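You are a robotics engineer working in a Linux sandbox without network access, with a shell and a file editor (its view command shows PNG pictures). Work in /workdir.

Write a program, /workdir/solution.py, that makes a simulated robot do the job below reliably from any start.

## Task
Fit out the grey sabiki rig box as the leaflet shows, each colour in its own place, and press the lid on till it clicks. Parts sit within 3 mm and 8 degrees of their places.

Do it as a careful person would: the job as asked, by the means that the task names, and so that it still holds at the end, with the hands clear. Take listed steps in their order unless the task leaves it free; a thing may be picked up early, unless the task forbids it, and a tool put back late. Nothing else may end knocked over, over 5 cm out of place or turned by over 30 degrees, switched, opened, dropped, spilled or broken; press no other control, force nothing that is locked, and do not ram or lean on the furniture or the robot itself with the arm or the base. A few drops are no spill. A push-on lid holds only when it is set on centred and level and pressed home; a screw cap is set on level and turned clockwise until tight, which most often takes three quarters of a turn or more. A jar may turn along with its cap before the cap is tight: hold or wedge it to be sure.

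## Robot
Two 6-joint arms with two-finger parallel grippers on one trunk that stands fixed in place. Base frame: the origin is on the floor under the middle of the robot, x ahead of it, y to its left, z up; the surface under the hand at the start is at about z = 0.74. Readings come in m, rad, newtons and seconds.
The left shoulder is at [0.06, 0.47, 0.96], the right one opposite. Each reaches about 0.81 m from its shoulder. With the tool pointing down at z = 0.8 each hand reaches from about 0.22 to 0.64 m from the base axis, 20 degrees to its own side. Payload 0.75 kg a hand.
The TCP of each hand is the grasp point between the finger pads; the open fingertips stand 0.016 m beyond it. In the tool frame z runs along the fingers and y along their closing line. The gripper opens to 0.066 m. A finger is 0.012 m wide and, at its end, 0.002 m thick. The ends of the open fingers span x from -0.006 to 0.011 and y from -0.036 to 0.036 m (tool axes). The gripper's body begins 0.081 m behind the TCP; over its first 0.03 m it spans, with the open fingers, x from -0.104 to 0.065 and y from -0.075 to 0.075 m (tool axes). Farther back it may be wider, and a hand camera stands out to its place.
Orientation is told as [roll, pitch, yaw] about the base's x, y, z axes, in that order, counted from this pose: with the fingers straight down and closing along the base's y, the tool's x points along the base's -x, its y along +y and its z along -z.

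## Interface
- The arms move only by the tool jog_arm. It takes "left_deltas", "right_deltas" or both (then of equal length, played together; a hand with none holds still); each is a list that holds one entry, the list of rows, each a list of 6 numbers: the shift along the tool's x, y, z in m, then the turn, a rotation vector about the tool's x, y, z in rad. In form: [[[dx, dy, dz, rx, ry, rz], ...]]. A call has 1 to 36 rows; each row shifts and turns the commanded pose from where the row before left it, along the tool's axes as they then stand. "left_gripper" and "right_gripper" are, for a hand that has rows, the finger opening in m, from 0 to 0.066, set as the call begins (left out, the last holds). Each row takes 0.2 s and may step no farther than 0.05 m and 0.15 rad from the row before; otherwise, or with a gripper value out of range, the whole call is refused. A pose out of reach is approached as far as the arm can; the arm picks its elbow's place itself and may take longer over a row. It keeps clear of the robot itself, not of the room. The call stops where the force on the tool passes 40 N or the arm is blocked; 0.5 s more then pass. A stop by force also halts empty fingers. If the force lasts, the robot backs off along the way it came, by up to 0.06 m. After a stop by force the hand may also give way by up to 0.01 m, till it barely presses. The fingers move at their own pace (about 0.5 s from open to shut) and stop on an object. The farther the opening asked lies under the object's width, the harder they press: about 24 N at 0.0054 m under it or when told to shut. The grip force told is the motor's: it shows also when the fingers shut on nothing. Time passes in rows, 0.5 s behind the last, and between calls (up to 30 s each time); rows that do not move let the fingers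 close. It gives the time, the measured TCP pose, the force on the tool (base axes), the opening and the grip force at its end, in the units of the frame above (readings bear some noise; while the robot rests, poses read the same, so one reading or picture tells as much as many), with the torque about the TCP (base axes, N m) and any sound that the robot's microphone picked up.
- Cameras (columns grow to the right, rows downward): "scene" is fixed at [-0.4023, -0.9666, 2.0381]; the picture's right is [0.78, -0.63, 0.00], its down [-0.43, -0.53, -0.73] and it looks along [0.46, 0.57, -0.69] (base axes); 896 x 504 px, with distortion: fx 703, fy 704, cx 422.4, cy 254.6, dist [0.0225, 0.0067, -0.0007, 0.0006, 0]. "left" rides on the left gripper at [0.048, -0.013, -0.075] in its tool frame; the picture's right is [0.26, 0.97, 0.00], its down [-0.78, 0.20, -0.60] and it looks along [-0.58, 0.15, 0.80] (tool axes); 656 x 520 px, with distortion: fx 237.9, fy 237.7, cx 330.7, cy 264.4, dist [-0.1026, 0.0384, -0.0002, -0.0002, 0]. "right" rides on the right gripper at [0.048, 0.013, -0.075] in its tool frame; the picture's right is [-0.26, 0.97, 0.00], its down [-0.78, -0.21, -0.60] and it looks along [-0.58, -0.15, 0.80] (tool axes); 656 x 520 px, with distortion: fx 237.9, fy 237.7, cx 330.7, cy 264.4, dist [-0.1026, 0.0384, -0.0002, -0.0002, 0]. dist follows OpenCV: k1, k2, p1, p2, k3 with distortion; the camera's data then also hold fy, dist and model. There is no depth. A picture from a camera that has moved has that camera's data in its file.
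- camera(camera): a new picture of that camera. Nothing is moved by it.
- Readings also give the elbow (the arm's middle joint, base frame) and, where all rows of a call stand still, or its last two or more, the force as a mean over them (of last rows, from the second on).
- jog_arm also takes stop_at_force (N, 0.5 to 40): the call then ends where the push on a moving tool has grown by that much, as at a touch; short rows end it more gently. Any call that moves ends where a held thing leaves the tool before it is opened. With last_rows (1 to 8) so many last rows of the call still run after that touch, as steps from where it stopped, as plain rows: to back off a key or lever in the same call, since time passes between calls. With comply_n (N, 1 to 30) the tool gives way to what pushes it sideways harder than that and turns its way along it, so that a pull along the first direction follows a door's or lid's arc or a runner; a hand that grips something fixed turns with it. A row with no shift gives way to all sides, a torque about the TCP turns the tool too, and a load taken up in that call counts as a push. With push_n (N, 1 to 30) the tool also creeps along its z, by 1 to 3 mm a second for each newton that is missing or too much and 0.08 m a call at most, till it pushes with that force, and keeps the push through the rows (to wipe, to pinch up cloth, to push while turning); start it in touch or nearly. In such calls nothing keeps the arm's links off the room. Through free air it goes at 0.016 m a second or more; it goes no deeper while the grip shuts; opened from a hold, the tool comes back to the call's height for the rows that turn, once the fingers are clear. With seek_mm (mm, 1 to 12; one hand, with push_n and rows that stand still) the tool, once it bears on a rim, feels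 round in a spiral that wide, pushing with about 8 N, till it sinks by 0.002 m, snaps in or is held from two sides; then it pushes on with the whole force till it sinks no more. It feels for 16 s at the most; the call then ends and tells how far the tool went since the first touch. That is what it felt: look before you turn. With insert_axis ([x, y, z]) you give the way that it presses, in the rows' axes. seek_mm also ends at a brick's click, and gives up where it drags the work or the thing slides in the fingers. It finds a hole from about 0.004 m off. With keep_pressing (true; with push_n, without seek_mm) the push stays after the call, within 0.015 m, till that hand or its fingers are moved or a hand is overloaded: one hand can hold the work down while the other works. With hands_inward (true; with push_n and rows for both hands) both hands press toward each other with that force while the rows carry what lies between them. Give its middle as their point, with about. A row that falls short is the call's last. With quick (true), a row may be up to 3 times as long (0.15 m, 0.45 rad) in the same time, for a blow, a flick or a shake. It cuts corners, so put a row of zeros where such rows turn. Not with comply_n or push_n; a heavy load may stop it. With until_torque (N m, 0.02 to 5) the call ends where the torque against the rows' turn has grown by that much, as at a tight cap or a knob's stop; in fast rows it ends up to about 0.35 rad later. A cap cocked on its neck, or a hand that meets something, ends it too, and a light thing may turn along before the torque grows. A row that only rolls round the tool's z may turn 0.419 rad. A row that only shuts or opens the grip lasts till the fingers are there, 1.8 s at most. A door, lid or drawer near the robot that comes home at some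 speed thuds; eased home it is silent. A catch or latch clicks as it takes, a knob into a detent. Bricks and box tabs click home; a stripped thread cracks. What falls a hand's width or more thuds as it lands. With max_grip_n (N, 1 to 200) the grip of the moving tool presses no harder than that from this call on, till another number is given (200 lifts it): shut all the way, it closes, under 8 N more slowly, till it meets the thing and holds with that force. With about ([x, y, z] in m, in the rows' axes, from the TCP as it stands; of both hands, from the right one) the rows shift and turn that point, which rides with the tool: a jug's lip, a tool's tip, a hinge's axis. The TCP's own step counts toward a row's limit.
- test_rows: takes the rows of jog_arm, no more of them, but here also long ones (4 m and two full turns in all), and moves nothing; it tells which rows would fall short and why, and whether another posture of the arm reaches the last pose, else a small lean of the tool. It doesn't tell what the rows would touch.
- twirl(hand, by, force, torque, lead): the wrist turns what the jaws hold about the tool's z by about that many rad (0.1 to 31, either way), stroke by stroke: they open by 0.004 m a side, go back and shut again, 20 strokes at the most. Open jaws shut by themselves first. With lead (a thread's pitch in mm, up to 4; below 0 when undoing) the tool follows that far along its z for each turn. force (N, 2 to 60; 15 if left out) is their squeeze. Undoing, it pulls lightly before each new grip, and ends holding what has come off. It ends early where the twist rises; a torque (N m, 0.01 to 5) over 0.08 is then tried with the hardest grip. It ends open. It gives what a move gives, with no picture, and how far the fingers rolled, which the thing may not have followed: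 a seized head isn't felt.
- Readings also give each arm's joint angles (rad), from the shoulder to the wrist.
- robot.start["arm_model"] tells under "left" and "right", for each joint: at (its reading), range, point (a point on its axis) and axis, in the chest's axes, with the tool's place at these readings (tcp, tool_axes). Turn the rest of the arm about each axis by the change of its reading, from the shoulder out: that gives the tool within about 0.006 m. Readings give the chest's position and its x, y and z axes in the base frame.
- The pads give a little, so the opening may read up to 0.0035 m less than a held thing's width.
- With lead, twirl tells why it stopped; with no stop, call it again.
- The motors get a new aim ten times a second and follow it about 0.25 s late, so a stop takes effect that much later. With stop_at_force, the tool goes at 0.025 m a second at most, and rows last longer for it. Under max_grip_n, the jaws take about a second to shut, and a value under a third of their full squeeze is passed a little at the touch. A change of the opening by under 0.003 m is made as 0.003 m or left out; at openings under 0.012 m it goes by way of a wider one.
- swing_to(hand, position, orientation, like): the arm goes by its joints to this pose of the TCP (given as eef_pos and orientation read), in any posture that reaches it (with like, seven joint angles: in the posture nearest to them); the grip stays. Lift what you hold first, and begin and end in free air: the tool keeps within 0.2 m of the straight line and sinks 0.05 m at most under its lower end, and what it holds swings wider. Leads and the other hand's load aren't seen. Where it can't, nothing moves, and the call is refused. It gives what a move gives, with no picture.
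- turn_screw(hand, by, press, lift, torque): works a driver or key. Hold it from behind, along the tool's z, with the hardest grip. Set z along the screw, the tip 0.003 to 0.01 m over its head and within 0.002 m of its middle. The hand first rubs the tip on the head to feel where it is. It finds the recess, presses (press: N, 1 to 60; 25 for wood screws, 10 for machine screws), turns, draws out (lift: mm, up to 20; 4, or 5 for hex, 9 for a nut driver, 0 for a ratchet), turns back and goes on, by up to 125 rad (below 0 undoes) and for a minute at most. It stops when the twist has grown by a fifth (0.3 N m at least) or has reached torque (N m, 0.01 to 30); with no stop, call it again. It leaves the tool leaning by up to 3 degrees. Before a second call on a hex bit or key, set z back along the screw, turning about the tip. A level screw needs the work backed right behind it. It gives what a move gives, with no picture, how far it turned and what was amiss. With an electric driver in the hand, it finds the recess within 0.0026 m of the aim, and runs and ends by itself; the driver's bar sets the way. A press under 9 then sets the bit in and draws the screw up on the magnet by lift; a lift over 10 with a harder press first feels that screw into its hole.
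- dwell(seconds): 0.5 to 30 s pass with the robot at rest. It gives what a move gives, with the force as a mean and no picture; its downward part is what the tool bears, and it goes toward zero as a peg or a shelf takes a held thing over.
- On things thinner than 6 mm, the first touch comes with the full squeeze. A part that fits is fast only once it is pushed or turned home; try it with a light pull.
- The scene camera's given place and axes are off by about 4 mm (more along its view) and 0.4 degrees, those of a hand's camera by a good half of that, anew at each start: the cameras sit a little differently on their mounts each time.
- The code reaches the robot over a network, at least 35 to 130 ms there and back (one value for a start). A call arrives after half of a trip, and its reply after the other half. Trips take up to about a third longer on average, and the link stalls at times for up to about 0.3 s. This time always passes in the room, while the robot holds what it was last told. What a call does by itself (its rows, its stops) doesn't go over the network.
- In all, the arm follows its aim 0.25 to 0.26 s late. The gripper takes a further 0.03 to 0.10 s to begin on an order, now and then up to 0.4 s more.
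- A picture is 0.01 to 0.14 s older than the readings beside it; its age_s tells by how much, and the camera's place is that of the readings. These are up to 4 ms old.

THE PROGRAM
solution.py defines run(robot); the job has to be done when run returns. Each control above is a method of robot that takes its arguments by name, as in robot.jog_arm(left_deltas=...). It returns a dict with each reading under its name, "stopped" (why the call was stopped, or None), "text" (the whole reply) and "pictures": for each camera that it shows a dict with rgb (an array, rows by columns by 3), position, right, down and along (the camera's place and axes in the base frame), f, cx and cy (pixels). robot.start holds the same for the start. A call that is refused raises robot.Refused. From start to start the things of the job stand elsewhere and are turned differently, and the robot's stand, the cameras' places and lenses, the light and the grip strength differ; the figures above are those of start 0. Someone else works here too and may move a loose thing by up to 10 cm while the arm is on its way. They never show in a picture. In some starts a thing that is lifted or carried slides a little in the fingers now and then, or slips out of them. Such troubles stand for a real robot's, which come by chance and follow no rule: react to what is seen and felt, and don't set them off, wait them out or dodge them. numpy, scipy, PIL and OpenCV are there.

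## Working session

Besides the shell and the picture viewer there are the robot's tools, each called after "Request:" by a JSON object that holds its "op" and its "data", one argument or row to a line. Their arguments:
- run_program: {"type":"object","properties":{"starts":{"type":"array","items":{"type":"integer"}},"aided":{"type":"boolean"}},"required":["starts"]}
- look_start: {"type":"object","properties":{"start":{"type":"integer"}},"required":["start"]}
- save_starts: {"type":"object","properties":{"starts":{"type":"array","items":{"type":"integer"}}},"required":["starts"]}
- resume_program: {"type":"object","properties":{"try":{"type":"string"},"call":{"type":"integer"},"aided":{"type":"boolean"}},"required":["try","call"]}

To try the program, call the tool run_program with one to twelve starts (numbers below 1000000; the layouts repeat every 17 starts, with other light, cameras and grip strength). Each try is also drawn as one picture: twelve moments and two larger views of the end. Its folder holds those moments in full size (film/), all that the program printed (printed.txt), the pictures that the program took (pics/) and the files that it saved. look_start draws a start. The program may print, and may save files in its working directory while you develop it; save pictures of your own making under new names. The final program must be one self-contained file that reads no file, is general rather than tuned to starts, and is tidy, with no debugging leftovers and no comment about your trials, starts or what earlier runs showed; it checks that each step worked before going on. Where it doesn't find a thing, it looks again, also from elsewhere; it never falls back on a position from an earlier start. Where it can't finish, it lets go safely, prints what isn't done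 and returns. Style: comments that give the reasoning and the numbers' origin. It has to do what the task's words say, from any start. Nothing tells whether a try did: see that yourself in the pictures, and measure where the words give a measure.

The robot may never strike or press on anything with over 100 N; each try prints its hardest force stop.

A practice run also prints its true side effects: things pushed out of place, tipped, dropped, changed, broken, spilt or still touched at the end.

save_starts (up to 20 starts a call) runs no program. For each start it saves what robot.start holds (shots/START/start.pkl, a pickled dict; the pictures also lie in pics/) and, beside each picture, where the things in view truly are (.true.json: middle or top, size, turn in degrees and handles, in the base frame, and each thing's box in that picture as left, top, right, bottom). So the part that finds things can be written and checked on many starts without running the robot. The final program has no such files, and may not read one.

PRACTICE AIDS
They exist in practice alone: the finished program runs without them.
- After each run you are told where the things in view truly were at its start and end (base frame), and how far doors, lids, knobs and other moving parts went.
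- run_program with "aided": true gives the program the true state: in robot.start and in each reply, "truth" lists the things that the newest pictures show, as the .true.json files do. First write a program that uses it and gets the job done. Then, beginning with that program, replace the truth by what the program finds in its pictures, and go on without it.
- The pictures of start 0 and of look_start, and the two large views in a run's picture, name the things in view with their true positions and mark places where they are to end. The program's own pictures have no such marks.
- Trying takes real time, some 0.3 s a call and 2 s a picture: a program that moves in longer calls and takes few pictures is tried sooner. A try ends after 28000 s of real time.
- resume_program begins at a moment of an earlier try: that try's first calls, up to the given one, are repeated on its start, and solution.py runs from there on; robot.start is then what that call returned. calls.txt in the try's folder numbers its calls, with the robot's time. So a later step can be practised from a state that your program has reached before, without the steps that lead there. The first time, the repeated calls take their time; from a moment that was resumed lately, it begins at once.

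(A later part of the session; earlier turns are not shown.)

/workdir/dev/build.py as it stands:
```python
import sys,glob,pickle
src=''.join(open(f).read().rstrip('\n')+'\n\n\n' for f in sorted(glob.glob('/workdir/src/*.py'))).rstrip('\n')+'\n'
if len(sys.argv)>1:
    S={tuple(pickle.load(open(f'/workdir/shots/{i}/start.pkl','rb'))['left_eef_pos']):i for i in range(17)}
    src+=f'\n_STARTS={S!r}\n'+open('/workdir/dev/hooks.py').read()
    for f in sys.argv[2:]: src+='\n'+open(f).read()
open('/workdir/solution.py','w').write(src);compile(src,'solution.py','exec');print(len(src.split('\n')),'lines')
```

```bash
cd /workdir; python3 dev/build.py >/dev/null; for s in 11 13 15; do echo == $s; grep TRUTH runs/036_start$s/log.txt | cut -c19-170; done
```

```text
== 11
long divid sin -32,58 | lon -11,1 tilt 0
short divi sin -33,59 | lon -12,1 tilt 0
short divi sin -33,59 | lon -12,1 tilt 0
snap carto sin -32,59 | lon -12,1 tilt 0
pink bead  sin -32,59 | lon -12,1 tilt 0 | pin -32,-48
green bead sin -32,59 | lon -12,1 tilt 0 | pin -32,-48
purple win sin -32,59 | lon -12,1 tilt 0 | pin -32,-48
blue winde sin -32,58 | lon -12,0 tilt 0 | pin -32,-49
teal winde sin -32,59 | lon -12,1 tilt 0 | pin -32,-48 | tea 21,-29
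green wind sin -32,59 | lon -12,1 tilt 0 | pin -32,-48 | gre 18,0 | tea 21,-29
yellow win sin -32,59 | lon -12,1 tilt 0 | pin -32,-48 | yel 19,30 | gre 18,0 | tea 21,-29
orange win sin -32,59 | lon -12,1 tilt 0 | pin -32,-48 | ora 18,60 | yel 19,30 | gre 18,0 | tea 21,-29
red winder sin -32,59 | lon -12,1 tilt 0 | pin -32,-48 | red 19,90 | ora 18,60 | yel 19,30 | gre 18,0 | tea 21,-29
dwell      sin -32,59 | lon -12,1 tilt 0 | pin -32,-48 | red 19,90 | ora 18,60 | yel 19,30 | gre 18,0 | tea 21,-29
dwell      sin -32,59 | lon -12,1 tilt 0 | pin -32,-48 | red 19,90 | ora 18,60 | yel 19,30 | gre 18,0 | tea 21,-29
dwell      sin -32,59 | lon -12,1 tilt 0 | pin -32,-48 | red 19,90 | ora 18,60 | yel 19,30 | gre 18,0 | tea 21,-29
dwell      sin -32,59 | lon -12,1 tilt 0 | pin -32,-48 | red 19,90 | ora 18,60 | yel 19,30 | gre 18,0 | tea 21,-29
lid        sin -32,59 | lon -12,1 tilt 0 | pin -32,-48 | red 18,90 | ora 18,60 | yel 19,30 | gre 18,0 | tea 21,-29
end        sin -33,58 | lon -12,0 tilt 0 | pin -32,-48 | red 18,90 | ora 17,60 | yel 19,30 | gre 18,0 | tea 21,-30
== 13
long divid sin -33,58 | lon -12,1 tilt 0
short divi sin -33,59 | lon -12,1 tilt 0
short divi sin -33,59 | lon -12,1 tilt 0
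snap carto sin -33,59 | lon -12,1 tilt 0
pink bead  sin -33,59 | lon -12,1 tilt 0 | pin -32,-49
green bead sin -33,59 | lon -12,1 tilt 0 | pin -32,-49
purple win sin -33,59 | lon -12,1 tilt 0 | pin -33,-48
blue winde sin -33,59 | lon -12,1 tilt 0 | pin -33,-48
teal winde sin -33,59 | lon -12,1 tilt 0 | pin -33,-48 | tea 20,-29
green wind sin -33,59 | lon -12,1 tilt 0 | pin -33,-48 | gre 19,1 | tea 20,-29
yellow win sin -33,59 | lon -12,1 tilt 0 | pin -33,-48 | yel 19,31 | gre 19,1 | tea 20,-29
orange win sin -33,59 | lon -12,1 tilt 0 | pin -33,-48 | ora 16,61 | yel 19,31 | gre 19,1 | tea 20,-29
red winder sin -33,59 | lon -12,1 tilt 0 | pin -33,-48 | red 18,91 | ora 16,61 | yel 19,31 | gre 19,1 | tea 20,-29
dwell      sin -33,59 | lon -12,1 tilt 0 | pin -33,-48 | red 18,91 | ora 16,61 | yel 19,31 | gre 19,1 | tea 20,-29
dwell      sin -33,59 | lon -12,1 tilt 0 | pin -33,-48 | red 18,91 | ora 16,61 | yel 19,31 | gre 19,1 | tea 20,-29
dwell      sin -33,59 | lon -12,1 tilt 0 | pin -33,-48 | red 18,91 | ora 16,61 | yel 19,31 | gre 19,1 | tea 20,-29
dwell      sin -33,59 | lon -12,1 tilt 0 | pin -33,-48 | red 18,91 | ora 16,61 | yel 19,31 | gre 19,1 | tea 20,-29
lid        sin -33,59 | lon -12,1 tilt 0 | pin -33,-48 | red 18,91 | ora 16,61 | yel 19,31 | gre 19,1 | tea 18,-29
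end        sin -33,59 | lon -12,1 tilt 0 | pin -33,-48 | red 18,91 | ora 16,61 | yel 19,31 | gre 19,1 | tea 18,-29
== 15
long divid sin -33,58 | lon -12,1 tilt 0
short divi sin -32,58 | lon -12,0 tilt 0
short divi sin -32,59 | lon -12,1 tilt 0
snap carto sin -32,59 | lon -12,1 tilt 0
pink bead  sin -32,59 | lon -12,1 tilt 0 | pin -31,-48
green bead sin -32,58 | lon -11,0 tilt 0 | pin -31,-49
purple win sin -32,59 | lon -11,1 tilt 0 | pin -31,-48
blue winde sin -32,59 | lon -11,1 tilt 0 | pin -31,-48
teal winde sin -32,59 | lon -11,1 tilt 0 | pin -31,-48 | tea 21,-29
green wind sin -32,59 | lon -11,1 tilt 0 | pin -31,-48 | gre 17,1 | tea 21,-29
yellow win sin -32,59 | lon -11,1 tilt 0 | pin -31,-48 | yel 18,31 | gre 19,1 | tea 21,-29
orange win sin -32,59 | lon -11,1 tilt 0 | pin -31,-48 | ora 17,61 | yel 18,31 | gre 19,1 | tea 21,-29
red winder sin -32,59 | lon -11,1 tilt 0 | pin -31,-48 | red 18,91 | ora 18,61 | yel 18,31 | gre 19,1 | tea 21,-29
dwell      sin -32,59 | lon -11,1 tilt 0 | pin -31,-48 | red 18,91 | ora 18,61 | yel 18,31 | gre 19,1 | tea 21,-29
dwell      sin -32,59 | lon -11,1 tilt 0 | pin -31,-48 | red 18,91 | ora 18,61 | yel 18,31 | gre 19,1 | tea 21,-29
dwell      sin -32,59 | lon -11,1 tilt 0 | pin -31,-48 | red 18,91 | ora 18,61 | yel 18,31 | gre 19,1 | tea 21,-29
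dwell      sin -32,59 | lon -11,1 tilt 0 | pin -31,-48 | red 18,91 | ora 18,61 | yel 18,31 | gre 19,1 | tea 21,-29
lid        sin -32,59 | lon -12,0 tilt 0 | pin -32,-48 | red 18,91 | ora 17,60 | yel 17,30 | gre 19,0 | tea 19,-30
end        sin -32,59 | lon -12,0 tilt 0 | pin -32,-49 | red 18,91 | ora 17,60 | yel 17,30 | gre 19,0 | tea 19,-30
```

```bash
cd /workdir && grep -E "examine|pick|PRINT|DISL|fingers|STOP|SOUND|see 16|berth" runs/036_start14/log.txt | sed -n '5,200p' | cut -c1-170 | head -70
```

```text
  17   33.1  pick sinker rack ('left', 0, 29.8, 0)
  24   56.9     fingers l 0.0 -> 29.4 N 22.8 {'max_grip_n': 200}
  25   56.9  berth (array([-31.5,  58. ,  19. ]), np.True_)
  31   71.3     fingers l 43.8 -> 43.4 N 0.0 {}
  39   87.0  pick 16 mm sinker ('left', 958, 16.0, 0)
  41   92.1    see 16 mm sinker True 0.81/67 moved (-0.1 0.1 -0.0 | -0.4 -0.2 -0.1) at [-155.1  270.1   24.5] (2, 0.15)
  43   96.9     fingers l 0.0 -> 15.0 N 23.1 {'max_grip_n': 200}
  44   96.9    see 16 mm sinker True 0.63/61 moved (0.4 0.4 -0.0 | -0.3 0.2 -0.2) at [-154.7  270.5   24.5] (2, 0.15)
  44   96.9  berth (array([-31.7,  25.9,  33.7]), np.True_)
  45  103.8 PRINT 16 mm sinker: it slipped out of the fingers
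  51  114.0    examine 16 mm sinker 0.52/1.05 [ 199.3 -465.6   -9.9] z[-0.9   0.43  0.  ] x[-0.43 -0.9   0.  ] (0.3, 0.1) hunch [ 199.3 -465.6   -9.9] z[-0.9   0.43  0.  
  51  114.0  pick 16 mm sinker ('right', 83, 16.0, 0)
  54  127.8    see 16 mm sinker False 0.19/104 0.31/101 moved (0.0 0.0 0.0 | 0.0 0.0 0.0) at [ 199.3 -465.6   -9.9] (0.3, 0.1)
  54  127.8    examine 16 mm sinker 0.00/0.00 [ 199.3 -465.6   -9.9] z[-0.9   0.43  0.  ] x[-0.43 -0.9   0.  ] (4, 1.5) hunch [ 199.3 -465.6   -9.9] z[-0.9   0.43  0.  ] 
  61  146.1    examine 16 mm sinker 0.60/1.18 [ 5.9 30.9 21.4] z[ 0.99  0.03 -0.11] x[-0.03  1.   -0.  ] (4, 1.5) hunch [ 3.8 34.4 11.5] z[-1.   -0.02  0.04] x[ 0.02 -1. 
  61  146.1  pick 16 mm sinker ('left', 67, 16.0, 7.5)
  63  160.3    see 16 mm sinker True 0.71/83 0.68/84 moved (-1.0 0.1 0.2 | -0.0 -1.6 -1.3) at [ 4.8 31.1 21.6] (4, 1.5)
  65  164.8     fingers l 0.0 -> 21.6 N 22.8 {'max_grip_n': 200}
  66  166.0     fingers l 29.6 -> 29.6 N 0.0 {}
  67  167.8 PRINT 16 mm sinker: the fingers shut to 21.6 mm on 16.0 mm
  81  202.2    examine 16 mm sinker 0.11/0.14 [-66.5 -42.8   8. ] z[0. 1. 0.] x[-1.  0. -0.] (0.3, 0.1) hunch [-64.9 -41.4   8. ] z[-0.  1.  0.] x[-1. -0. -0.]
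  81  202.2    examine 16 mm sinker 0.54/0.67 [ 5.7 31.6 20.3] z[ 0.99 -0.13  0.07] x[0.13 0.99 0.01] (4, 1.5) hunch [ 4.8 31.1 21.6] z[ 1.    0.01 -0.08] x[-0.01  1.   -
  88  221.4    examine 16 mm sinker 0.60/1.22 [ 6.9 30.8 21.1] z[ 0.99  0.02 -0.1 ] x[-0.02  1.   -0.01] (4, 1.5) hunch [10.7 30.3 11.4] z[ 1.   -0.    0.02] x[0. 1. 0.]
  88  221.4  pick 16 mm sinker ('left', 262, 16.0, 3)
  90  230.5    see 16 mm sinker True 0.77/48 moved (-0.1 -1.2 -0.4 | 0.1 -7.2 -1.9) at [ 6.7 29.6 20.7] (4, 1.5)
  90  230.5  pick 16 mm sinker ('left', 68, 16.0, 7.5)
  92  237.3    see 16 mm sinker True 0.78/73 moved (1.2 0.6 -2.5 | -0.4 -0.0 0.8) at [ 7.9 30.1 18.1] (4, 1.5)
  92  237.3  pick 16 mm sinker ('left', 262, 16.0, 7.5)
  94  244.3    see 16 mm sinker True 0.78/58 moved (1.1 0.1 -0.8 | 0.2 -2.7 -0.6) at [ 9.1 30.2 17.3] (4, 1.5)
  94  244.3  pick 16 mm sinker None
  94  244.3   DISLODGED 16 mm sinker
  94  244.3 PRINT 16 mm sinker: the fingers have no room around it
 107  277.6    examine 16 mm sinker 0.27/0.47 [-36.   26.7  44.2] z[ 0.04  0.97 -0.25] x[-1.    0.04  0.  ] (4, 1.5) hunch [-64.7 -47.3   8. ] z[ 0.01 -1.   -0.  ] x[1.  
 107  277.6    examine 16 mm sinker 0.52/0.38 [ 6.9 33.3 19.8] z[ 1.   -0.02  0.06] x[ 0.02  1.   -0.01] (4, 1.5) hunch [ 9.1 30.2 17.3] z[ 1.   -0.01  0.07] x[ 0.01  1. 
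 114  296.7    examine 16 mm sinker 0.50/0.90 [ 8.2 31.2 20.1] z[ 0.99  0.03 -0.16] x[-0.03  1.   -0.  ] (4, 1.5) hunch [10.4 30.8 10.9] z[1.   0.03 0.02] x[-0.03  1.   -
 122  314.3    examine 16 mm sinker 0.18/0.46 [-30.3 123.   26.1] z[-0.2  -0.09  0.97] x[ 0.96 -0.23  0.18] (4, 1.5) hunch [22.7 85.4 24.5] z[ 0.21 -0.21  0.95] x[ 0.98  
 131  336.1    examine 16 mm sinker 0.16/0.42 [-137.6 -121.    14.9] z[-0.7  -0.03  0.71] x[-0.5  -0.69 -0.52] (4, 1.5) hunch [-135.7  -63.4    8. ] z[ 1. -0.  0.] x[0. 1
 140  356.9    examine 16 mm sinker 0.07/0.20 [-148.3  262.3   24.5] z[-0.01 -0.    1.  ] x[1.   0.   0.01] (2, 0.15) hunch [-149.7  263.7   24.5] z[-0.02  0.    1.  ] x[
 155  393.6    examine 16 mm sinker 0.10/0.17 [-192.2 -306.3   54.7] z[-0.01 -1.    0.09] x[ 1.   -0.01  0.  ] (4, 1.5) hunch [-191.2 -303.8   53.5] z[-0.04  0.98 -0.21] 
 164  413.1    examine 16 mm sinker 0.24/0.48 [-25.7 370.7  20.7] z[ 1.    0.01 -0.02] x[-0.01  1.   -0.  ] (4, 1.5) hunch [-24.1 371.8  21.7] z[-1.    0.02 -0.02] x[-0.0
 167  422.8  pick 16 mm sinker ('left', 260, 16.0, 3)
 170  436.0    see 16 mm sinker True 0.71/58 0.70/56 moved (-1.5 -0.3 -0.1 | 0.6 -8.7 1.0) at [ 6.7 30.9 20. ] (4, 1.5)
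 170  436.0  pick 16 mm sinker ('left', 69, 16.0, 7.5)
 173  449.0    see 16 mm sinker True 0.71/80 0.72/86 moved (3.0 -0.2 -1.0 | -0.0 -0.3 -1.1) at [ 9.7 30.7 19. ] (4, 1.5)
 173  449.0  pick 16 mm sinker ('left', 167, 16.0, 7.5)
 175  456.2    see 16 mm sinker True 0.76/80 moved (-0.8 -0.6 -1.9 | -0.4 -0.8 -1.2) at [ 8.9 30.1 17.1] (4, 1.5)
 175  456.2  pick 16 mm sinker None
 175  456.2   DISLODGED 16 mm sinker
 175  456.2 PRINT 16 mm sinker: the fingers have no room around it
 189  495.3    examine 16 mm sinker 0.10/0.13 [-67.3 -46.8   8. ] z[0. 1. 0.] x[-1.  0.  0.] (0.3, 0.1) hunch [-64.8 -47.1   8. ] z[ 0. -1. -0.] x[1. 0. 0.]
 189  495.3    examine 16 mm sinker 0.46/0.08 [10.  30.8 13.4] z[0.96 0.08 0.27] x[-0.09  1.    0.  ] (4, 1.5) hunch [ 8.9 30.1 17.1] z[1.   0.01 0.01] x[-0.01  1.   -0. 
 196  514.7    examine 16 mm sinker 0.58/0.59 [ 6.9 33.7 23.3] z[0.98 0.01 0.17] x[-0.  1. -0.] (4, 1.5) hunch [ 4.8 35.3 28.6] z[ 1.   -0.02  0.04] x[ 0.02  1.   -0.02]
 206  536.6    examine 16 mm sinker 0.28/0.57 [-165.6  -88.3   50.7] z[ 0.3   0.52 -0.8 ] x[-0.12  0.85  0.51] (4, 1.5) hunch [-135.9  -19.     8. ] z[ 1.   -0.02  0.  ] 
 214  554.8    examine 16 mm sinker 0.07/0.22 [-149.2  264.5   24.5] z[-0.03 -0.01  1.  ] x[ 1.   -0.02  0.03] (2, 0.15) hunch [-150.   263.9   24.5] z[-0.02 -0.03  1.  ]
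 229  591.8    examine 16 mm sinker 0.09/0.21 [-192.2 -306.5   53.9] z[ 0.   -1.   -0.02] x[ 1.    0.   -0.01] (4, 1.5) hunch [-190.8 -307.1   53.6] z[ 0.02 -1.    0.09] 
 238  611.7    examine 16 mm sinker 0.23/0.50 [-25.3 370.7  17.8] z[ 1.    0.02 -0.03] x[-0.02  1.   -0.  ] (4, 1.5) hunch [ -2.3 371.3   8. ] z[-1. -0. -0.] x[ 0. -1.  0
 241  621.4 PRINT 16 mm sinker: it is nowhere to be seen
 241  621.4  pick 14 mm sinker ('left', 864, 14.0, 0)
 246  635.2     fingers l 0.0 -> 12.8 N 22.2 {'max_grip_n': 200}
 247  635.2  berth (array([-31.7,  47.9,  33.7]), np.True_)
 252  649.3     fingers l 28.0 -> 27.8 N 0.0 {}
 254  651.8  pick 12 mm sinker ('left', 576, 12.0, 0)
 258  662.2     fingers l 0.0 -> 10.8 N 23.5 {'max_grip_n': 200}
 259  662.2  berth (array([-32.1,  70.4,  33.7]), np.True_)
 264  677.1     fingers l 26.0 -> 25.8 N 0.1 {}
 266  679.5  pick 10 mm sinker ('left', 576, 10.0, 0)
 270  689.6     fingers l 0.0 -> 8.8 N 22.9 {'max_grip_n': 200}
 271  689.6  berth (array([-32.5,  92.7,  33.9]), np.True_)
 277  706.8     fingers l 24.0 -> 23.8 N 0.0 {}
 285  720.6    examine 10 mm sinker 0.62/0.97 [-32.8  93.2  33.9] z[0.02 0.02 1.  ] x[ 1.   -0.01 -0.02] (2, 0.15) hunch [-32.5  92.9  34. ] z[-0.   -0.01  1.  ] x[ 1.   
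```

```bash
cd /workdir && for f in runs/0{1,2,3}*_start*/log.txt; do case $f in *032_*|*033_*|*034_*|*029_*|*026_*|*025_*|*024_*) continue;; esac; grep -B3 "PRINT.*slipped" $f | grep -E "PRINT|land|move" | tail -n 100 | awk -v f=${f:5:12} '/land|move/{a=$0} /PRINT/{split(a,b,"off"); print f, substr($0,1,40), substr(b[1],12)}'; done | cut -c1-130; sed -n '/^ *4[3-6] /p' runs/036_start14/log.txt | cut -c1-220; sed -n '/^FINGER/,/^class Calibration/p' src/50_arm.py | head -60
```

```text
011_start13/  134  261.7 PRINT 10 mm sinker: it slipp      move  l at [-36.6  90.2  79.9] 
011_start5/l   35   79.6 PRINT sinker rack: it slippe      land  l at [-40.5  58.4 106.8] 
012_start9/l   75  177.9 PRINT lid: it slipped out of      land  r at [ -24.1 -243.6  122.3] 
013_start106  212  482.8 PRINT snap carton: it slippe      land  r at [ -60.1 -129.2  121.4] 
015_start106  212  441.1 PRINT long divider: it slipp      land  r at [  78.3 -260.    70. ] 
016_start119   87  210.3 PRINT 12 mm sinker: it slipp      land  l at [-153.6  306.3   82.9] 
016_start133  352  855.8 PRINT lid: it slipped out of      land  r at [-116.3 -278.8   93. ] 
016_start134   26   65.5 PRINT sinker rack: it slippe      land  l at [-135.1   69.8  108.7] 
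017_start139   64  170.8 PRINT 12 mm sinker: it slipp      land  l at [-46.2  96.4 113.5] 
017_start151   49  123.1 PRINT 14 mm sinker: it slipp      land  l at [-141.9  172.4  112.5] 
017_start152  151  362.5 PRINT snap carton: it slippe      land  r at [-111.4 -209.9  121.4] 
018_start1/l   29   72.1 PRINT sinker rack: it slippe      land  l at [-38.1  57.7  85.2] 
018_start11/   29   68.5 PRINT sinker rack: it slippe      land  l at [-58.7  53.1  70.4] 
018_start13/   29   71.8 PRINT sinker rack: it slippe      land  l at [-30.2  53.4  84.2] 
018_start13/   57  134.9 PRINT 16 mm sinker: it slipp      land  l at [-31.4  25.1  98.7] 
018_start13/   85  186.8 PRINT 14 mm sinker: it slipp      land  l at [-30.3  43.8  99.3] 
018_start13/  253  611.7 PRINT 12 mm sinker: it slipp      land  l at [-147.3  297.4  113.7] 
018_start13/  279  663.8 PRINT 10 mm sinker: it slipp      land  l at [-66.7 130.8 111.1] 
018_start13/  360  853.9 PRINT snap carton: it slippe      land  r at [-113.3 -273.4  127.2] 
018_start13/  386  915.7 PRINT pink bead tube: it sli      land  r at [-41.2 -46.2  81.9] 
018_start13/  412  972.9 PRINT green bead tube: it sl      land  r at [-52.1 -61.6 121.7] 
018_start13/  440 1034.1 PRINT green winder: it slipp      land  l at [-26.6 248.3 121.9] 
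018_start2/l   29   71.3 PRINT sinker rack: it slippe      land  l at [-47.3  50.3  68.8] 
018_start5/l   31   78.2 PRINT sinker rack: it slippe      land  l at [-39.9  56.3  82.3] 
018_start5/l   58  140.5 PRINT 16 mm sinker: it slipp      land  l at [-112.4  190.6   96.3] 
018_start5/l   68  165.9 PRINT 16 mm sinker: it slipp      land  l at [-60.4 114.9  77.5] 
018_start5/l   96  226.0 PRINT 14 mm sinker: it slipp      land  l at [-37.   54.   99.1] 
018_start5/l  119  275.3 PRINT 12 mm sinker: it slipp      land  l at [-146.7  299.    68.2] 
018_start5/l  150  337.8 PRINT 10 mm sinker: it slipp      land  l at [-30.4  90.1  99.6] 
018_start5/l  229  519.0 PRINT snap carton: it slippe      land  r at [-37.6 -92.2 104.4] 
018_start5/l  280  657.0 PRINT pink bead tube: it sli      land  r at [-31.9 -49.6  89. ] 
018_start5/l  326  776.2 PRINT green bead tube: it sl      land  r at [ -8.5 -19.6  96.6] 
018_start5/l  367  878.2 PRINT red winder: it slipped      land  l at [ 12.7 129.3 115.2] 
018_start7/l   27   64.9 PRINT sinker rack: it slippe      land  l at [-50.3  42.3  75.3] 
019_start1/l   29   76.5 PRINT sinker rack: it slippe      land  l at [-31.1  54.8  84.9] 
019_start1/l  163  508.6 PRINT 16 mm sinker: it slipp      land  l at [-36.4  34.   98.9] 
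019_start1/l  228  665.2 PRINT 14 mm sinker: it slipp      land  l at [-130.3  157.2   62.3] 
019_start1/l  264  749.9 PRINT snap carton: it slippe      land  r at [-28.1 -96.   99.7] 
019_start10/   29   72.0 PRINT sinker rack: it slippe      land  l at [-95.9  66.4  71.8] 
019_start10/   62  140.8 PRINT 16 mm sinker: it slipp      land  l at [-45.5  54.7  93.6] 
019_start10/   95  214.5 PRINT 14 mm sinker: it slipp      land  l at [-35.8  52.9  97. ] 
019_start10/  128  290.2 PRINT snap carton: it slippe      land  r at [-26.4 -90.4  95.6] 
019_start11/   31   77.5 PRINT sinker rack: it slippe      land  l at [-27.8  53.6  81.5] 
019_start12/   27   69.8 PRINT sinker rack: it slippe      land  l at [-29.3  55.3  82.1] 
019_start15/   29   74.8 PRINT sinker rack: it slippe      land  l at [-52.2  57.7  93.9] 
019_start15/   62  150.3 PRINT 14 mm sinker: it slipp      land  l at [-64.4  88.7  87.2] 
019_start15/   94  213.9 PRINT 12 mm sinker: it slipp      land  l at [-55.2 116.3  92.8] 
019_start15/  173  401.1 PRINT snap carton: it slippe      land  r at [-28.1 -95.2 118.1] 
019_start2/l   27   71.7 PRINT sinker rack: it slippe      land  l at [-39.6  51.6  69.5] 
019_start2/l   98  280.6 PRINT 16 mm sinker: it slipp      land  l at [-62.3  84.5  95.7] 
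019_start2/l  130  345.3 PRINT 10 mm sinker: it slipp      land  l at [-27.7  90.7 102.6] 
019_start2/l  339  842.8 PRINT snap carton: it slippe      land  r at [-37.  -93.4 121.9] 
019_start6/l   29   75.3 PRINT sinker rack: it slippe      land  l at [-39.5  55.8  84. ] 
019_start6/l   71  183.4 PRINT 16 mm sinker: it slipp      land  l at [-44.3  57.1  93.6] 
019_start6/l  103  247.9 PRINT 14 mm sinker: it slipp      land  l at [-40.1  52.1  98.9] 
019_start6/l  182  447.2 PRINT snap carton: it slippe      land  r at [-28.8 -90.9  95.1] 
019_start7/l   27   72.9 PRINT sinker rack: it slippe      land  l at [-27.4  59.9  93.3] 
019_start8/l   31   79.1 PRINT sinker rack: it slippe      land  l at [-52.2  58.6  70.2] 
019_start8/l   64  153.9 PRINT 16 mm sinker: it slipp      land  l at [-47.1  54.8  91.7] 
019_start8/l   96  214.8 PRINT 14 mm sinker: it slipp      land  l at [-40.2  52.5 101. ] 
019_start8/l  129  293.2 PRINT snap carton: it slippe      land  r at [-30.1 -94.4  95.2] 
019_start9/l   29   71.9 PRINT sinker rack: it slippe      land  l at [-28.7  54.7  84.4] 
019_start9/l  241  793.8 PRINT 12 mm sinker: it slipp      land  l at [-94.5 195.4  95.8] 
019_start9/l  273  855.1 PRINT 10 mm sinker: it slipp      land  l at [-38.7  94.8  98. ] 
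019_start9/l  366 1085.6 PRINT snap carton: it slippe      land  r at [-45.4 -70.2  96.3] 
020_start157   42  126.8 PRINT 16 mm sinker: it slipp      land  l at [-150.   268.8   67.9] 
020_start163  274  695.7 PRINT lid: it slipped out of      land  r at [ -19.2 -210.8  129.5] 
020_start163  294  746.5 PRINT lid: it slipped out of      land  r at [ -16.4 -219.1  126.6] 
021_start1/l   29   83.4 PRINT sinker rack: it slippe      land  l at [-39.2  57.7  84.1] 
021_start1/l   66  179.9 PRINT 14 mm sinker: it slipp      land  l at [-80.5 101.8  69.3] 
021_start1/l  102  252.2 PRINT 10 mm sinker: it slipp      land  l at [-116.   185.4   65. ] 
021_start1/l  272  660.9 PRINT snap carton: it slippe      land  r at [  43.4 -105.1   84.7] 
021_start11/   29   80.0 PRINT sinker rack: it slippe      land  l at [-128.7   47.9   48.3] 
021_start11/   44  136.0 PRINT sinker rack: it slippe      land  l at [-125.9   49.2   46.8] 
021_start11/   75  213.5 PRINT 14 mm sinker: it slipp      land  l at [-115.5  145.1   66. ] 
021_start11/  111  288.6 PRINT 12 mm sinker: it slipp      land  l at [-65.2 133.   94.3] 
021_start11/  150  384.2 PRINT snap carton: it slippe      land  r at [ -66.3 -158.   107.1] 
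021_start12/   27   77.3 PRINT sinker rack: it slippe      land  l at [-28.7  55.6  83.4] 
021_start12/  106  399.9 PRINT 16 mm sinker: it slipp      land  l at [-96.5 157.3  95. ] 
021_start12/  240  788.6 PRINT 14 mm sinker: it slipp      land  l at [-149.7  187.2  114.5] 
021_start12/  275  879.7 PRINT snap carton: it slippe      land  r at [ 84.6 -80.6 123.8] 
021_start15/   29   89.8 PRINT sinker rack: it slippe      land  l at [-31.   53.9  84.8] 
021_start15/  109  383.6 PRINT 12 mm sinker: it slipp      land  l at [-127.4  259.4   94.6] 
021_start15/  272  821.1 PRINT 10 mm sinker: it slipp      land  l at [-152.1  230.9  112.7] 
021_start15/  303  888.7 PRINT snap carton: it slippe      land  r at [ -60.7 -141.8  121.1] 
021_start2/l   27   78.6 PRINT sinker rack: it slippe      land  l at [-86.1  41.9  69.7] 
021_start2/l   67  192.3 PRINT 16 mm sinker: it slipp      land  l at [-36.2  32.8 102.1] 
021_start2/l  103  267.0 PRINT 10 mm sinker: it slipp      land  l at [-77.  145.1  68.5] 
021_start2/l  155  401.9 PRINT snap carton: it slippe      land  r at [ -89.7 -147.2  106.5] 
021_start3/l   30   86.7 PRINT sinker rack: it slippe      land  l at [-50.   54.7  70.8] 
021_start3/l   69  192.6 PRINT 16 mm sinker: it slipp      land  l at [-60.4  85.6  94.4] 
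021_start3/l  105  270.7 PRINT 14 mm sinker: it slipp      land  l at [-31.7  45.   99.3] 
021_start3/l  144  371.1 PRINT snap carton: it slippe      land  r at [ -66.5 -102.3  108.3] 
021_start4/l   30   87.7 PRINT sinker rack: it slippe      land  l at [-36.9  54.2  81.7] 
021_start4/l   67  184.1 PRINT 16 mm sinker: it slipp      land  l at [-27.   24.9 102.2] 
021_start4/l  137  346.1 PRINT 10 mm sinker: it slipp      land  l at [-45.6 110.4  86.1] 
021_start4/l  319  848.8 PRINT snap carton: it slippe      land  r at [-155.3 -240.5  122.5] 
021_start6/l   29   87.5 PRINT sinker rack: it slippe      land  l at [-29.1  55.5  83.8] 
021_start6/l   88  301.0 PRINT 14 mm sinker: it slipp      land  l at [-78.1 104.3  68.4] 
021_start6/l  124  378.2 PRINT 10 mm sinker: it slipp      land  l at [-115.6  186.2   64.3] 
021_start6/l  161  467.2 PRINT snap carton: it slippe      land  r at [ -68.  -150.8  108.5] 
021_start7/l   27   74.3 PRINT sinker rack: it slippe      land  l at [-51.9  39.6  74. ] 
021_start7/l   64  193.7 PRINT 16 mm sinker: it slipp      land  l at [-29.7  23.9  98.9] 
021_start7/l  240  681.2 PRINT 12 mm sinker: it slipp      land  l at [-133.3  274.4  114.8] 
021_start7/l  359 1024.4 PRINT snap carton: it slippe      land  r at [-29.8 -86.6 118.5] 
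021_start9/l   29   83.2 PRINT sinker rack: it slippe      land  l at [-55.1  52.3  70.4] 
021_start9/l   66  181.7 PRINT 12 mm sinker: it slipp      land  l at [-62.8 132.8  94.2] 
021_start9/l  108  268.1 PRINT 10 mm sinker: it slipp      land  l at [-77.7 145.1  65.1] 
021_start9/l  167  420.2 PRINT snap carton: it slippe      land  r at [-39.7 -89.7  85.1] 
022_start166   62  162.2 PRINT 12 mm sinker: it slipp      land  l at [-29.9  64.2  89.6] 
022_start166  146  383.1 PRINT short divider: it slip      land  l at [-147.   -21.6   80.1] 
022_start167   26   71.5 PRINT sinker rack: it slippe      land  l at [-141.5   68.4   78.3] 
022_start167  236  555.4 PRINT snap carton: it slippe      land  r at [-36.1 -87.3 105.9] 
022_start172   26   77.0 PRINT sinker rack: it slippe      land  l at [-54.8  47.6  71.1] 
022_start172  156  557.1 PRINT 12 mm sinker: it slipp      land  l at [-81.  168.4  65.5] 
023_start185   73  174.5 PRINT 10 mm sinker: it slipp      land  l at [-30.   91.9  89.8] 
027_start186   64  140.3 PRINT 12 mm sinker: it slipp      land  l at [-130.6  263.6   67.9] 
027_start193   39   85.8 PRINT 16 mm sinker: it slipp      land  l at [-106.3  176.6   94.3] 
027_start195  185  420.4 PRINT green bead tube: it sl      land  l at [-109.4 -113.2   69.2] 
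028_start208   76  172.1 PRINT 10 mm sinker: it slipp      land  l at [-89.8 157.8  64.8] 
028_start208  164  375.2 PRINT snap carton: it slippe      land  r at [ -95.  -169.4  108.7] 
030_start212  139  315.2 PRINT snap carton: it slippe      land  r at [-146.7 -134.9   67.1] 
030_start219   45  103.0 PRINT 16 mm sinker: it slipp      land  l at [-28.4  24.2  90.8] 
030_start221  365  876.6 PRINT lid: it slipped out of      land  r at [ -22.1 -216.6  126.4] 
036_start14/   45  103.8 PRINT 16 mm sinker: it slipp      land  l at [-28.8  22.6  91.2] 
  43   96.9     fingers l 0.0 -> 15.0 N 23.1 {'max_grip_n': 200}
  44   96.9    look l score 0.66  news (-0.1 -0.0 -0.1 | 0.0 -0.0 0.0) off (1.6 -0.7 1.2 | -0.0 -0.2 0.2)
  44   96.9    see 16 mm sinker True 0.63/61 moved (0.4 0.4 -0.0 | -0.3 0.2 -0.2) at [-154.7  270.5   24.5] (2, 0.15)
  44   96.9  berth (array([-31.7,  25.9,  33.7]), np.True_)
  45  103.8     land  l at [-28.8  22.6  91.2] off (-0.1 -0.4 -1.1 | 0.1 -0.2 -0.0) lag [-2  6  2  0  0  1] sag [-1  4  9  0 -2  2] F [1.4, -0.5, 3.0] gap 0.6
  45  103.8 PRINT 16 mm sinker: it slipped out of the fingers
  46  107.4     land  l at [ -9.7 104.3 124. ] off (-1.0 -2.9 -1.0 | -0.1 0.1 0.1) lag [ 6 11 -7 -2  4  5] sag [ 0  4  8 -1 -2  3] F [0.6, -0.8, 1.5] gap 65.6
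  46  107.4   travel l [ -9. 107. 125.] z [ 0.  0. -1.] q [0.69 0.76 0.99 0.05 1.42 0.73]
FINGERS = {side: finger_shape(side) for side in (-1, 1)}
TIPS = np.array([(3.8, -8, 15.7), (3.8, 8, 15.7)])      # tool axes: two points between the fingertips
WIDE_OPEN = 66.0
TOOL_DOWN = np.diag([-1.0, 1.0, -1.0])


def eased(count):
    """Shares of a way that start and end gently."""
    share = np.arange(1, count + 1) / count
    return (share + share ** 2 * (3 - 2 * share)) / 2


def line(start, end, pace):
    """Poses on the straight way between two, about 'pace' mm apart."""
    way = difference(end, start)
    count = int(max(np.linalg.norm(way[:3]) / pace, np.linalg.norm(way[3:]) / 0.08)) + 1
    return [nudged(start, share * way) for share in np.arange(1, count + 1) / count]


class Load:
    """A part in the fingers, with its width between the pads and what the opening reads on it."""

    def __init__(self, part, where, width, gap):
        self.part, self.width, self.gap = part, width, gap
        self.gripped = where    # tool axes: where it was gripped,
        self.seat = where       # where it was last seen to slide to,
        self.pose = where       # and where the newest picture shows it


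class Arm:
    """One arm, moved in kit axes in spite of its soft, sticky joints.

    A joint rests anywhere within its play of its command plus a sag, and trails by that play when it moves.
    So commands lead by the play. The figures are from step tests; the sag is learnt further at each landing.
    """

    PLAY = 1e-3 * np.array([2.2, 0, 6.5, 3.5, 3.5, 3])
    SAG = 1e-3 * np.array([0, 4.5, 10, 0, -1.5, -1.5])
    BY_REACH = 1e-3 * np.array([0, 0.035, 0, 0, 0, 0])      # per mm: the shoulder bears more, the farther out
    STIFFNESS = np.array([400, 400, 300, 70, 70, 70])       # N m per rad
    ROLLING = np.array([True, False, False, True, False, True])
    DROP = 10           # mm of descent, after which every joint that takes part has used up its play

    def __init__(self, robot, side):
        self.robot, self.side = robot, side
        self.links, self.calibration = Linkage(robot.start, side), None
        # Parked, the hand hangs over its own end of the board, out of the other's way.
        self.parked = self.links.joints(pose((300, 330 if side == "left" else -330, 1000), TOOL_DOWN))
        self.sag, self.lesson = self.SAG.copy(), None
        self.way = np.zeros(6)      # which way each joint was last driven
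        self.clicked = False        # whether a click was heard since this was last reset
        self.read(robot.start)
        self.aim, self.aim_known = self.links.forward(self.q), False        # the commanded pose, in the base frame
        told = pose(1000 * np.array(robot.start[side + "_eef_pos"]),
                    Rotation.from_euler("xyz", robot.start[side + "_orientation"]).as_matrix() @ TOOL_DOWN)
        self.mount = inverse(told) @ View(robot.start["pictures"][side]).told
        self.load = None

    def read(self, reply):
        self.reply = reply
```

```bash
cd /workdir && cat src/60_plan.py; grep -n "FINGERS\b" src/*.py | head -4
```

```text
# ------------------------------------------------------------------ room for the hand

class Terrain:
    """The height of whatever stands on the table, on a grid of 1 mm in kit axes."""

    CORNER, SIZE = np.array([-320, -600]), (720, 1200)

    def __init__(self, bodies, base=None):
        self.heights = np.full(self.SIZE, TABLE_Z, np.float32) if base is None else base.heights.copy()
        self._grown = {}
        for body in bodies:
            for solid in body.shape.solids:
                self._add(solid, body.pose)

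    def _add(self, solid, where):
        corners = carry(where, solid.corners)[:, :2] - self.CORNER
        low, high = np.array([np.floor(corners.min(0)), np.ceil(corners.max(0) + 1)]).clip(0, self.SIZE).astype(int)
        x, y = np.ogrid[low[0]:high[0], low[1]:high[1]]
        normals = solid.normals @ where[:3, :3].T
        offsets = solid.offsets + normals @ where[:3, 3] - normals[:, :2] @ self.CORNER
        top, bottom = np.full((x.size, y.size), np.inf), np.full((x.size, y.size), -np.inf)
        for (a, b, c), offset in zip(normals, offsets):
            # Steep faces are pushed out by a third of a cell, so that thin plates leave no gaps.
            limit = (offset + 0.3 * np.hypot(a, b) - a * x - b * y) / (c if abs(c) > 1e-6 else 1e-6)
            top, bottom = (top, np.maximum(bottom, limit)) if c < -1e-6 else (np.minimum(top, limit), bottom)
        patch = self.heights[low[0]:high[0], low[1]:high[1]]
        patch[:] = np.where(top > bottom, np.maximum(patch, top), patch)

    def grown(self, margin):
        if margin not in self._grown:
            offsets = np.arange(-int(margin), int(margin) + 1)
            disc = (np.hypot(*np.meshgrid(offsets, offsets)) <= margin).astype(np.uint8)
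            self._grown[margin] = cv2.dilate(self.heights, disc)
        return self._grown[margin]

    def under(self, points, margin):
        """The greatest height within the margin of each point."""
        cells = np.rint(points[..., :2] - self.CORNER).astype(np.int32)
        return self.grown(margin)[cells[..., 0].clip(0, self.SIZE[0] - 1), cells[..., 1].clip(0, self.SIZE[1] - 1)]

    def room(self, poses, points, margin):
        """For each pose, how far the points that it carries stay above the terrain."""
        poses = poses.astype(np.float32)
        placed = points.astype(np.float32) @ np.swapaxes(poses[:, :3, :3], 1, 2) + poses[:, None, :3, 3]
        return (placed[..., 2] - self.under(placed, margin)).min(1)

    def free_spots(self):
        """The four roomiest spots on the bare board, each with its distance from anything else."""
        bare = cv2.distanceTransform((np.abs(self.heights) < 0.5).astype(np.uint8), cv2.DIST_L2, 5)
        for _ in range(4):
            cell = np.unravel_index(bare.argmax(), bare.shape)
            yield np.r_[cell + self.CORNER, 0], bare[cell]
            cv2.circle(bare, (int(cell[1]), int(cell[0])), 80, 0, -1)


def finger_points(opening, width):
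    """Points on both fingers when open, and on their tips when shut on this width."""
    points = []
    for back in (0, 2.5, 5, 8, 12, 17, 23, 30, 38, 47, 57, 68):
        xs = np.linspace(-1.2 - 0.36 * back, 8.8 + 0.2 * back + 6 * (back > 55), 4 + int(back > 10) + int(back > 25))
        points += [(x, opening / 2 + 1.1 + 0.43 * back, 15.7 - back) for x in xs]
        points += [(x, width / 2 + 0.1 * back + 0.5, 15.7 - back) for x in xs[[0, -1]]]
    return np.vstack([points, np.multiply(points, [1, -1, 1])])


def body_points():
    """Points on the gripper's body, within the robot's data and as the scene camera shows it.

    The fingers' rail is wide but shallow; the camera stands out in front and a narrow housing behind.
    """
    points = [(x, y, z) for x, z in ((-32, -111), (-32, -81), (-16, -81), (0, -81), (16, -81), (32, -81), (32, -111))
              for y in np.linspace(-75, 75, 11)]
    points += [(x, y, z) for x, z in ((42, -74), (58, -66), (68, -76), (68, -95)) for y in np.linspace(-28, 28, 5)]
    points += [(x, y, z) for x, z in ((-62, -110), (-76, -104), (-90, -98), (-104, -92), (-110, -104), (-116, -118))
               for y in np.linspace(-24, 24, 4)]
    points += [(60 * np.cos(a), 60 * np.sin(a), z) for a in np.arange(12) * np.pi / 6 for z in (-150, -200, -240)]
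    return np.array(points)


BODY_POINTS = body_points()
DECK_X, DECK_Z = 185, 855       # base frame: by test_rows, the robot keeps its hands out of the space before and under these

# From roomy to tight: the gap at each side of the part, the gap around the fingers, and a cost.
FITS = ((7, 5, 0), (5, 3.5, 0.1), (3.5, 2.5, 0.3), (2.5, 1.5, 0.7), (2, 0.9, 1.5))
SNUG = (0.5, 0, 1.6)    # enough to let go: the neighbours that the fingers then nudge all have a millimetre of play
TRAVEL_Z = 72       # above all that stands on the board; the lid's handle is the highest at 62


def opening_for(width, gap):
    return min(width + 2 * gap, WIDE_OPEN)


def posture_cost(arm, tools):
    q = arm.calibration.joints(tools)
    low, high = arm.links.limits
    spare = np.minimum(q - low, high - q).min(1)
    # Near a straight elbow or wrist, small moves of the hand need large ones of the joints.
    cost = 4 * (0.9 - q[:, 2]).clip(0) ** 2 + 4 * (0.6 - q[:, 4]).clip(0) ** 2 + 0.02 * np.abs(q[:, 5])
    cost += 100 * (0.15 - spare).clip(0) ** 2 + 40 * (0.65 - q[:, 2]).clip(0) ** 2
    in_base = arm.links.forward(q)
    x, z = (in_base[:, axis, :3] @ BODY_POINTS.T + in_base[:, axis, 3:] for axis in (0, 2))
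    on_deck = ((x < DECK_X) & (z < DECK_Z)).any(1)
    return np.where((spare > 0.02) & (q[:, 2] > 0.45) & (q[:, 4] > 0.3) & ~on_deck, cost, np.inf)


def rate(arm, terrain, tools, width, spare=0):
    """The cost of having the hand at each of these poses around a part, and the opening to use there."""
    cost = posture_cost(arm, tools) + 0.5 * (np.arccos(-tools[:, 2, 2].clip(-1, 1)) / (45 * DEG)) ** 2
    cost += 1.5 * (tools[:, 2, :3] @ arm.mount[:3, 2] + 0.75).clip(0) ** 2      # a camera that looks down sees best
    opening = np.zeros(len(tools))
    rows = np.flatnonzero(np.isfinite(cost))
    # The body should keep 9 mm off everything; it may come nearer only where nothing else will do.
    wide, narrow = (terrain.room(tools[rows], BODY_POINTS, margin) for margin in (9, 4))
    cost[rows] += np.where(wide > 3, (1 - wide / 20).clip(0) ** 2, np.where(narrow > 0, 6, np.inf))
    cost[rows[np.isinf(posture_cost(arm, pose(40 * Z) @ tools[rows]))]] = np.inf        # the way down from above
    rows = np.flatnonzero(np.isfinite(cost))
    for gap, margin, price in FITS + (SNUG,) * bool(spare):
        lifted = raised(np.eye(4), spare) @ tools[rows]
        fits = terrain.room(lifted, finger_points(opening_for(width, gap), width), margin) > 0.8
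        cost[rows[fits]] += price
        opening[rows[fits]] = opening_for(width, gap)
        rows = rows[~fits]
    cost[rows] = np.inf
    return cost, opening


def rate_grips(arm, terrain, part, poses, spare=0):
    """The cost of each of the part's grips (columns) at each of its poses (rows)."""
    cost = np.full((len(poses), len(part.grips)), np.inf)
    ups = poses[:, 2, :3]
    # The hand comes straight down, so the fingers have to close about level, and it leans 60 degrees at most.
    fair = (ups @ part.grips[:, :3, 2].T < -0.49) & (np.abs(ups @ part.grips[:, :3, 1].T) < 0.3) & clear_grips(part)
    for width in np.unique(part.widths):
        rows, columns = np.nonzero(fair & (part.widths == width))
        if len(rows):
            tools = poses[rows] @ part.grips[columns]
            # Twins give the same tool poses many times over; a hash of the rounded pose lets each be rated once.
            rounded = np.rint(tools[:, :3].reshape(-1, 12) * np.tile([200, 200, 200, 5], 3) + 0.123)
            _, firsts, copies = np.unique(rounded @ np.sqrt(np.arange(2, 14) + 0.37), return_index=True, return_inverse=True)
            cost[rows, columns] = rate(arm, terrain, tools[firsts], width, spare)[0][copies] + part.grip_costs[columns] / 2
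    return cost


@functools.cache
def clear_grips(part):
    """Which grips keep the gripper's body 4 mm off the part itself."""
    points = BODY_POINTS @ np.swapaxes(part.grips[:, :3, :3], 1, 2) + part.grips[:, None, :3, 3]
    low, high = part.shape.corners.min(0) - 4, part.shape.corners.max(0) + 4
    near = ((points > low) & (points < high)).all(-1)
    inside = np.zeros_like(near)
    for solid in part.shape.solids:
        inside[near] |= (points[near] @ solid.normals.T - solid.offsets < 4).all(-1)
    return ~inside.any(1)


class Route:
    """The cheapest way of a part to its place: with one grip, or set down and taken anew up to twice."""

    REGRIP = 2.0

    def __init__(self, part, arms, terrain):
        self.part, self.arms, self.terrain = part, arms, terrain
        self.berths = [part.berth.at(where) for where in part.place @ part.twins]
        # A part from a holder keeps the bearing that it has there, which is the leaflet's.
        self.to_go = np.where(np.arange(len(self.berths)) > 0, 0.4 * bool(part.homes), 0.0)
        self.finals = len(self.berths)
        self.placing = self._rate(self.berths, part.spare)
        self.widened = False        # whether stops on the way have been taken into account
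        self.short = 0              # mm by which the fingers may fall short of the picked grip

    def _rate(self, berths, spare):
        poses = np.array([berth.pose for berth in berths])
        return np.array([rate_grips(arm, self.terrain, self.part, poses, spare) for arm in self.arms])

    def _add_stops(self):
        part, stops = self.part, []
        for berth in part.relays:
            if self.terrain.under(berth.pose[:3, 3], 0) < berth.pose[2, 3] - 8:     # no other part sits there
                stops += [berth.at(where) for where in berth.pose @ part.twins]
        if not part.relays or part.host is not None:
            for spot_at, room in self.terrain.free_spots():
                stops += [Berth(pose(spot_at) @ spin @ rest) for rest in part.rests for spin in spins(Z, 24)
                          if np.linalg.norm((rest[:3, :3] @ part.half)[:2]) + 5 < room]
        self.widened = True
        if not stops:
            return
        costs = self._rate(stops, self.short)
        self.berths[self.finals:] = stops
        self.placing = np.concatenate([self.placing[:, :self.finals], costs], 1)
        self.to_go = np.r_[self.to_go[:self.finals], np.full(len(stops), np.inf)]
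        for _ in range(2):
            self.to_go[self.finals:] = self.REGRIP + (costs + self._onward()[:, None]).min((0, 2))

    def _onward(self):
        """For each arm and grip, the cost of all that follows the pick."""
        return (self.placing + self.to_go[:, None]).min(1)

    def pick(self, working, favoured=None):
        """The arm and the number of the grip to take the part with from where it is now, or None."""
        bias = np.zeros((len(self.arms), len(self.part.grips)))
        bias += [[0.15 * (arm is not working)] for arm in self.arms]
        for arm, tool in self.part.grudges:
            alike = np.einsum("nij,ij->n", (self.part.pose @ self.part.grips)[:, :3, :3], tool[:3, :3]) > 2.8    # 26 degrees
            bias[self.arms.index(arm)] += 0.4 * alike
        if favoured is not None:
            bias[self.arms.index(favoured[0]), favoured[1]] -= 0.5
        for self.short in self.part.shortfalls:
            cost = self._rate([Berth(self.part.pose)], self.short)[:, 0] + bias
            if (cost + self._onward()).min() > self.REGRIP + 0.5:
                self._add_stops()
            total = cost + self._onward()
            if np.isfinite(total.min()):
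                arm, grip = np.unravel_index(total.argmin(), total.shape)
                return self.arms[arm], grip
        return None

    def rule_out(self, berth):
        """Give up a berth, with its twins, for the present grip."""
        if not self.widened:
            self._add_stops()
        self.to_go[[np.allclose(other.pose[:3, 3], berth.pose[:3, 3]) for other in self.berths]] = np.inf

    def berth_for(self, arm):
        """The berth to bring the part to as it sits in the hand, and whether that is its place; or None."""
        tools = np.array([berth.pose for berth in self.berths]) @ inverse(arm.load.pose)
        total = self.to_go.copy()
        for rows, spare in ((slice(self.finals), self.part.spare), (slice(self.finals, None), self.short)):
            total[rows] += rate(arm, self.terrain, tools[rows], arm.load.width, spare)[0]
        total[(tools[:, 2, 2] > -0.45) | (np.abs(tools[:, 2, 1]) > 0.3)] = np.inf
        if np.isfinite(total.min()):
            return self.berths[total.argmin()], total.argmin() < self.finals
        if not self.widened:
            self._add_stops()
            return self.berth_for(arm)
        return None


src/50_arm.py:140:FINGERS = {side: finger_shape(side) for side in (-1, 1)}
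src/50_arm.py:211:        return [Body(shape, tool @ pose(side * self.gap / 2 * Y)) for side, shape in FINGERS.items()]
```

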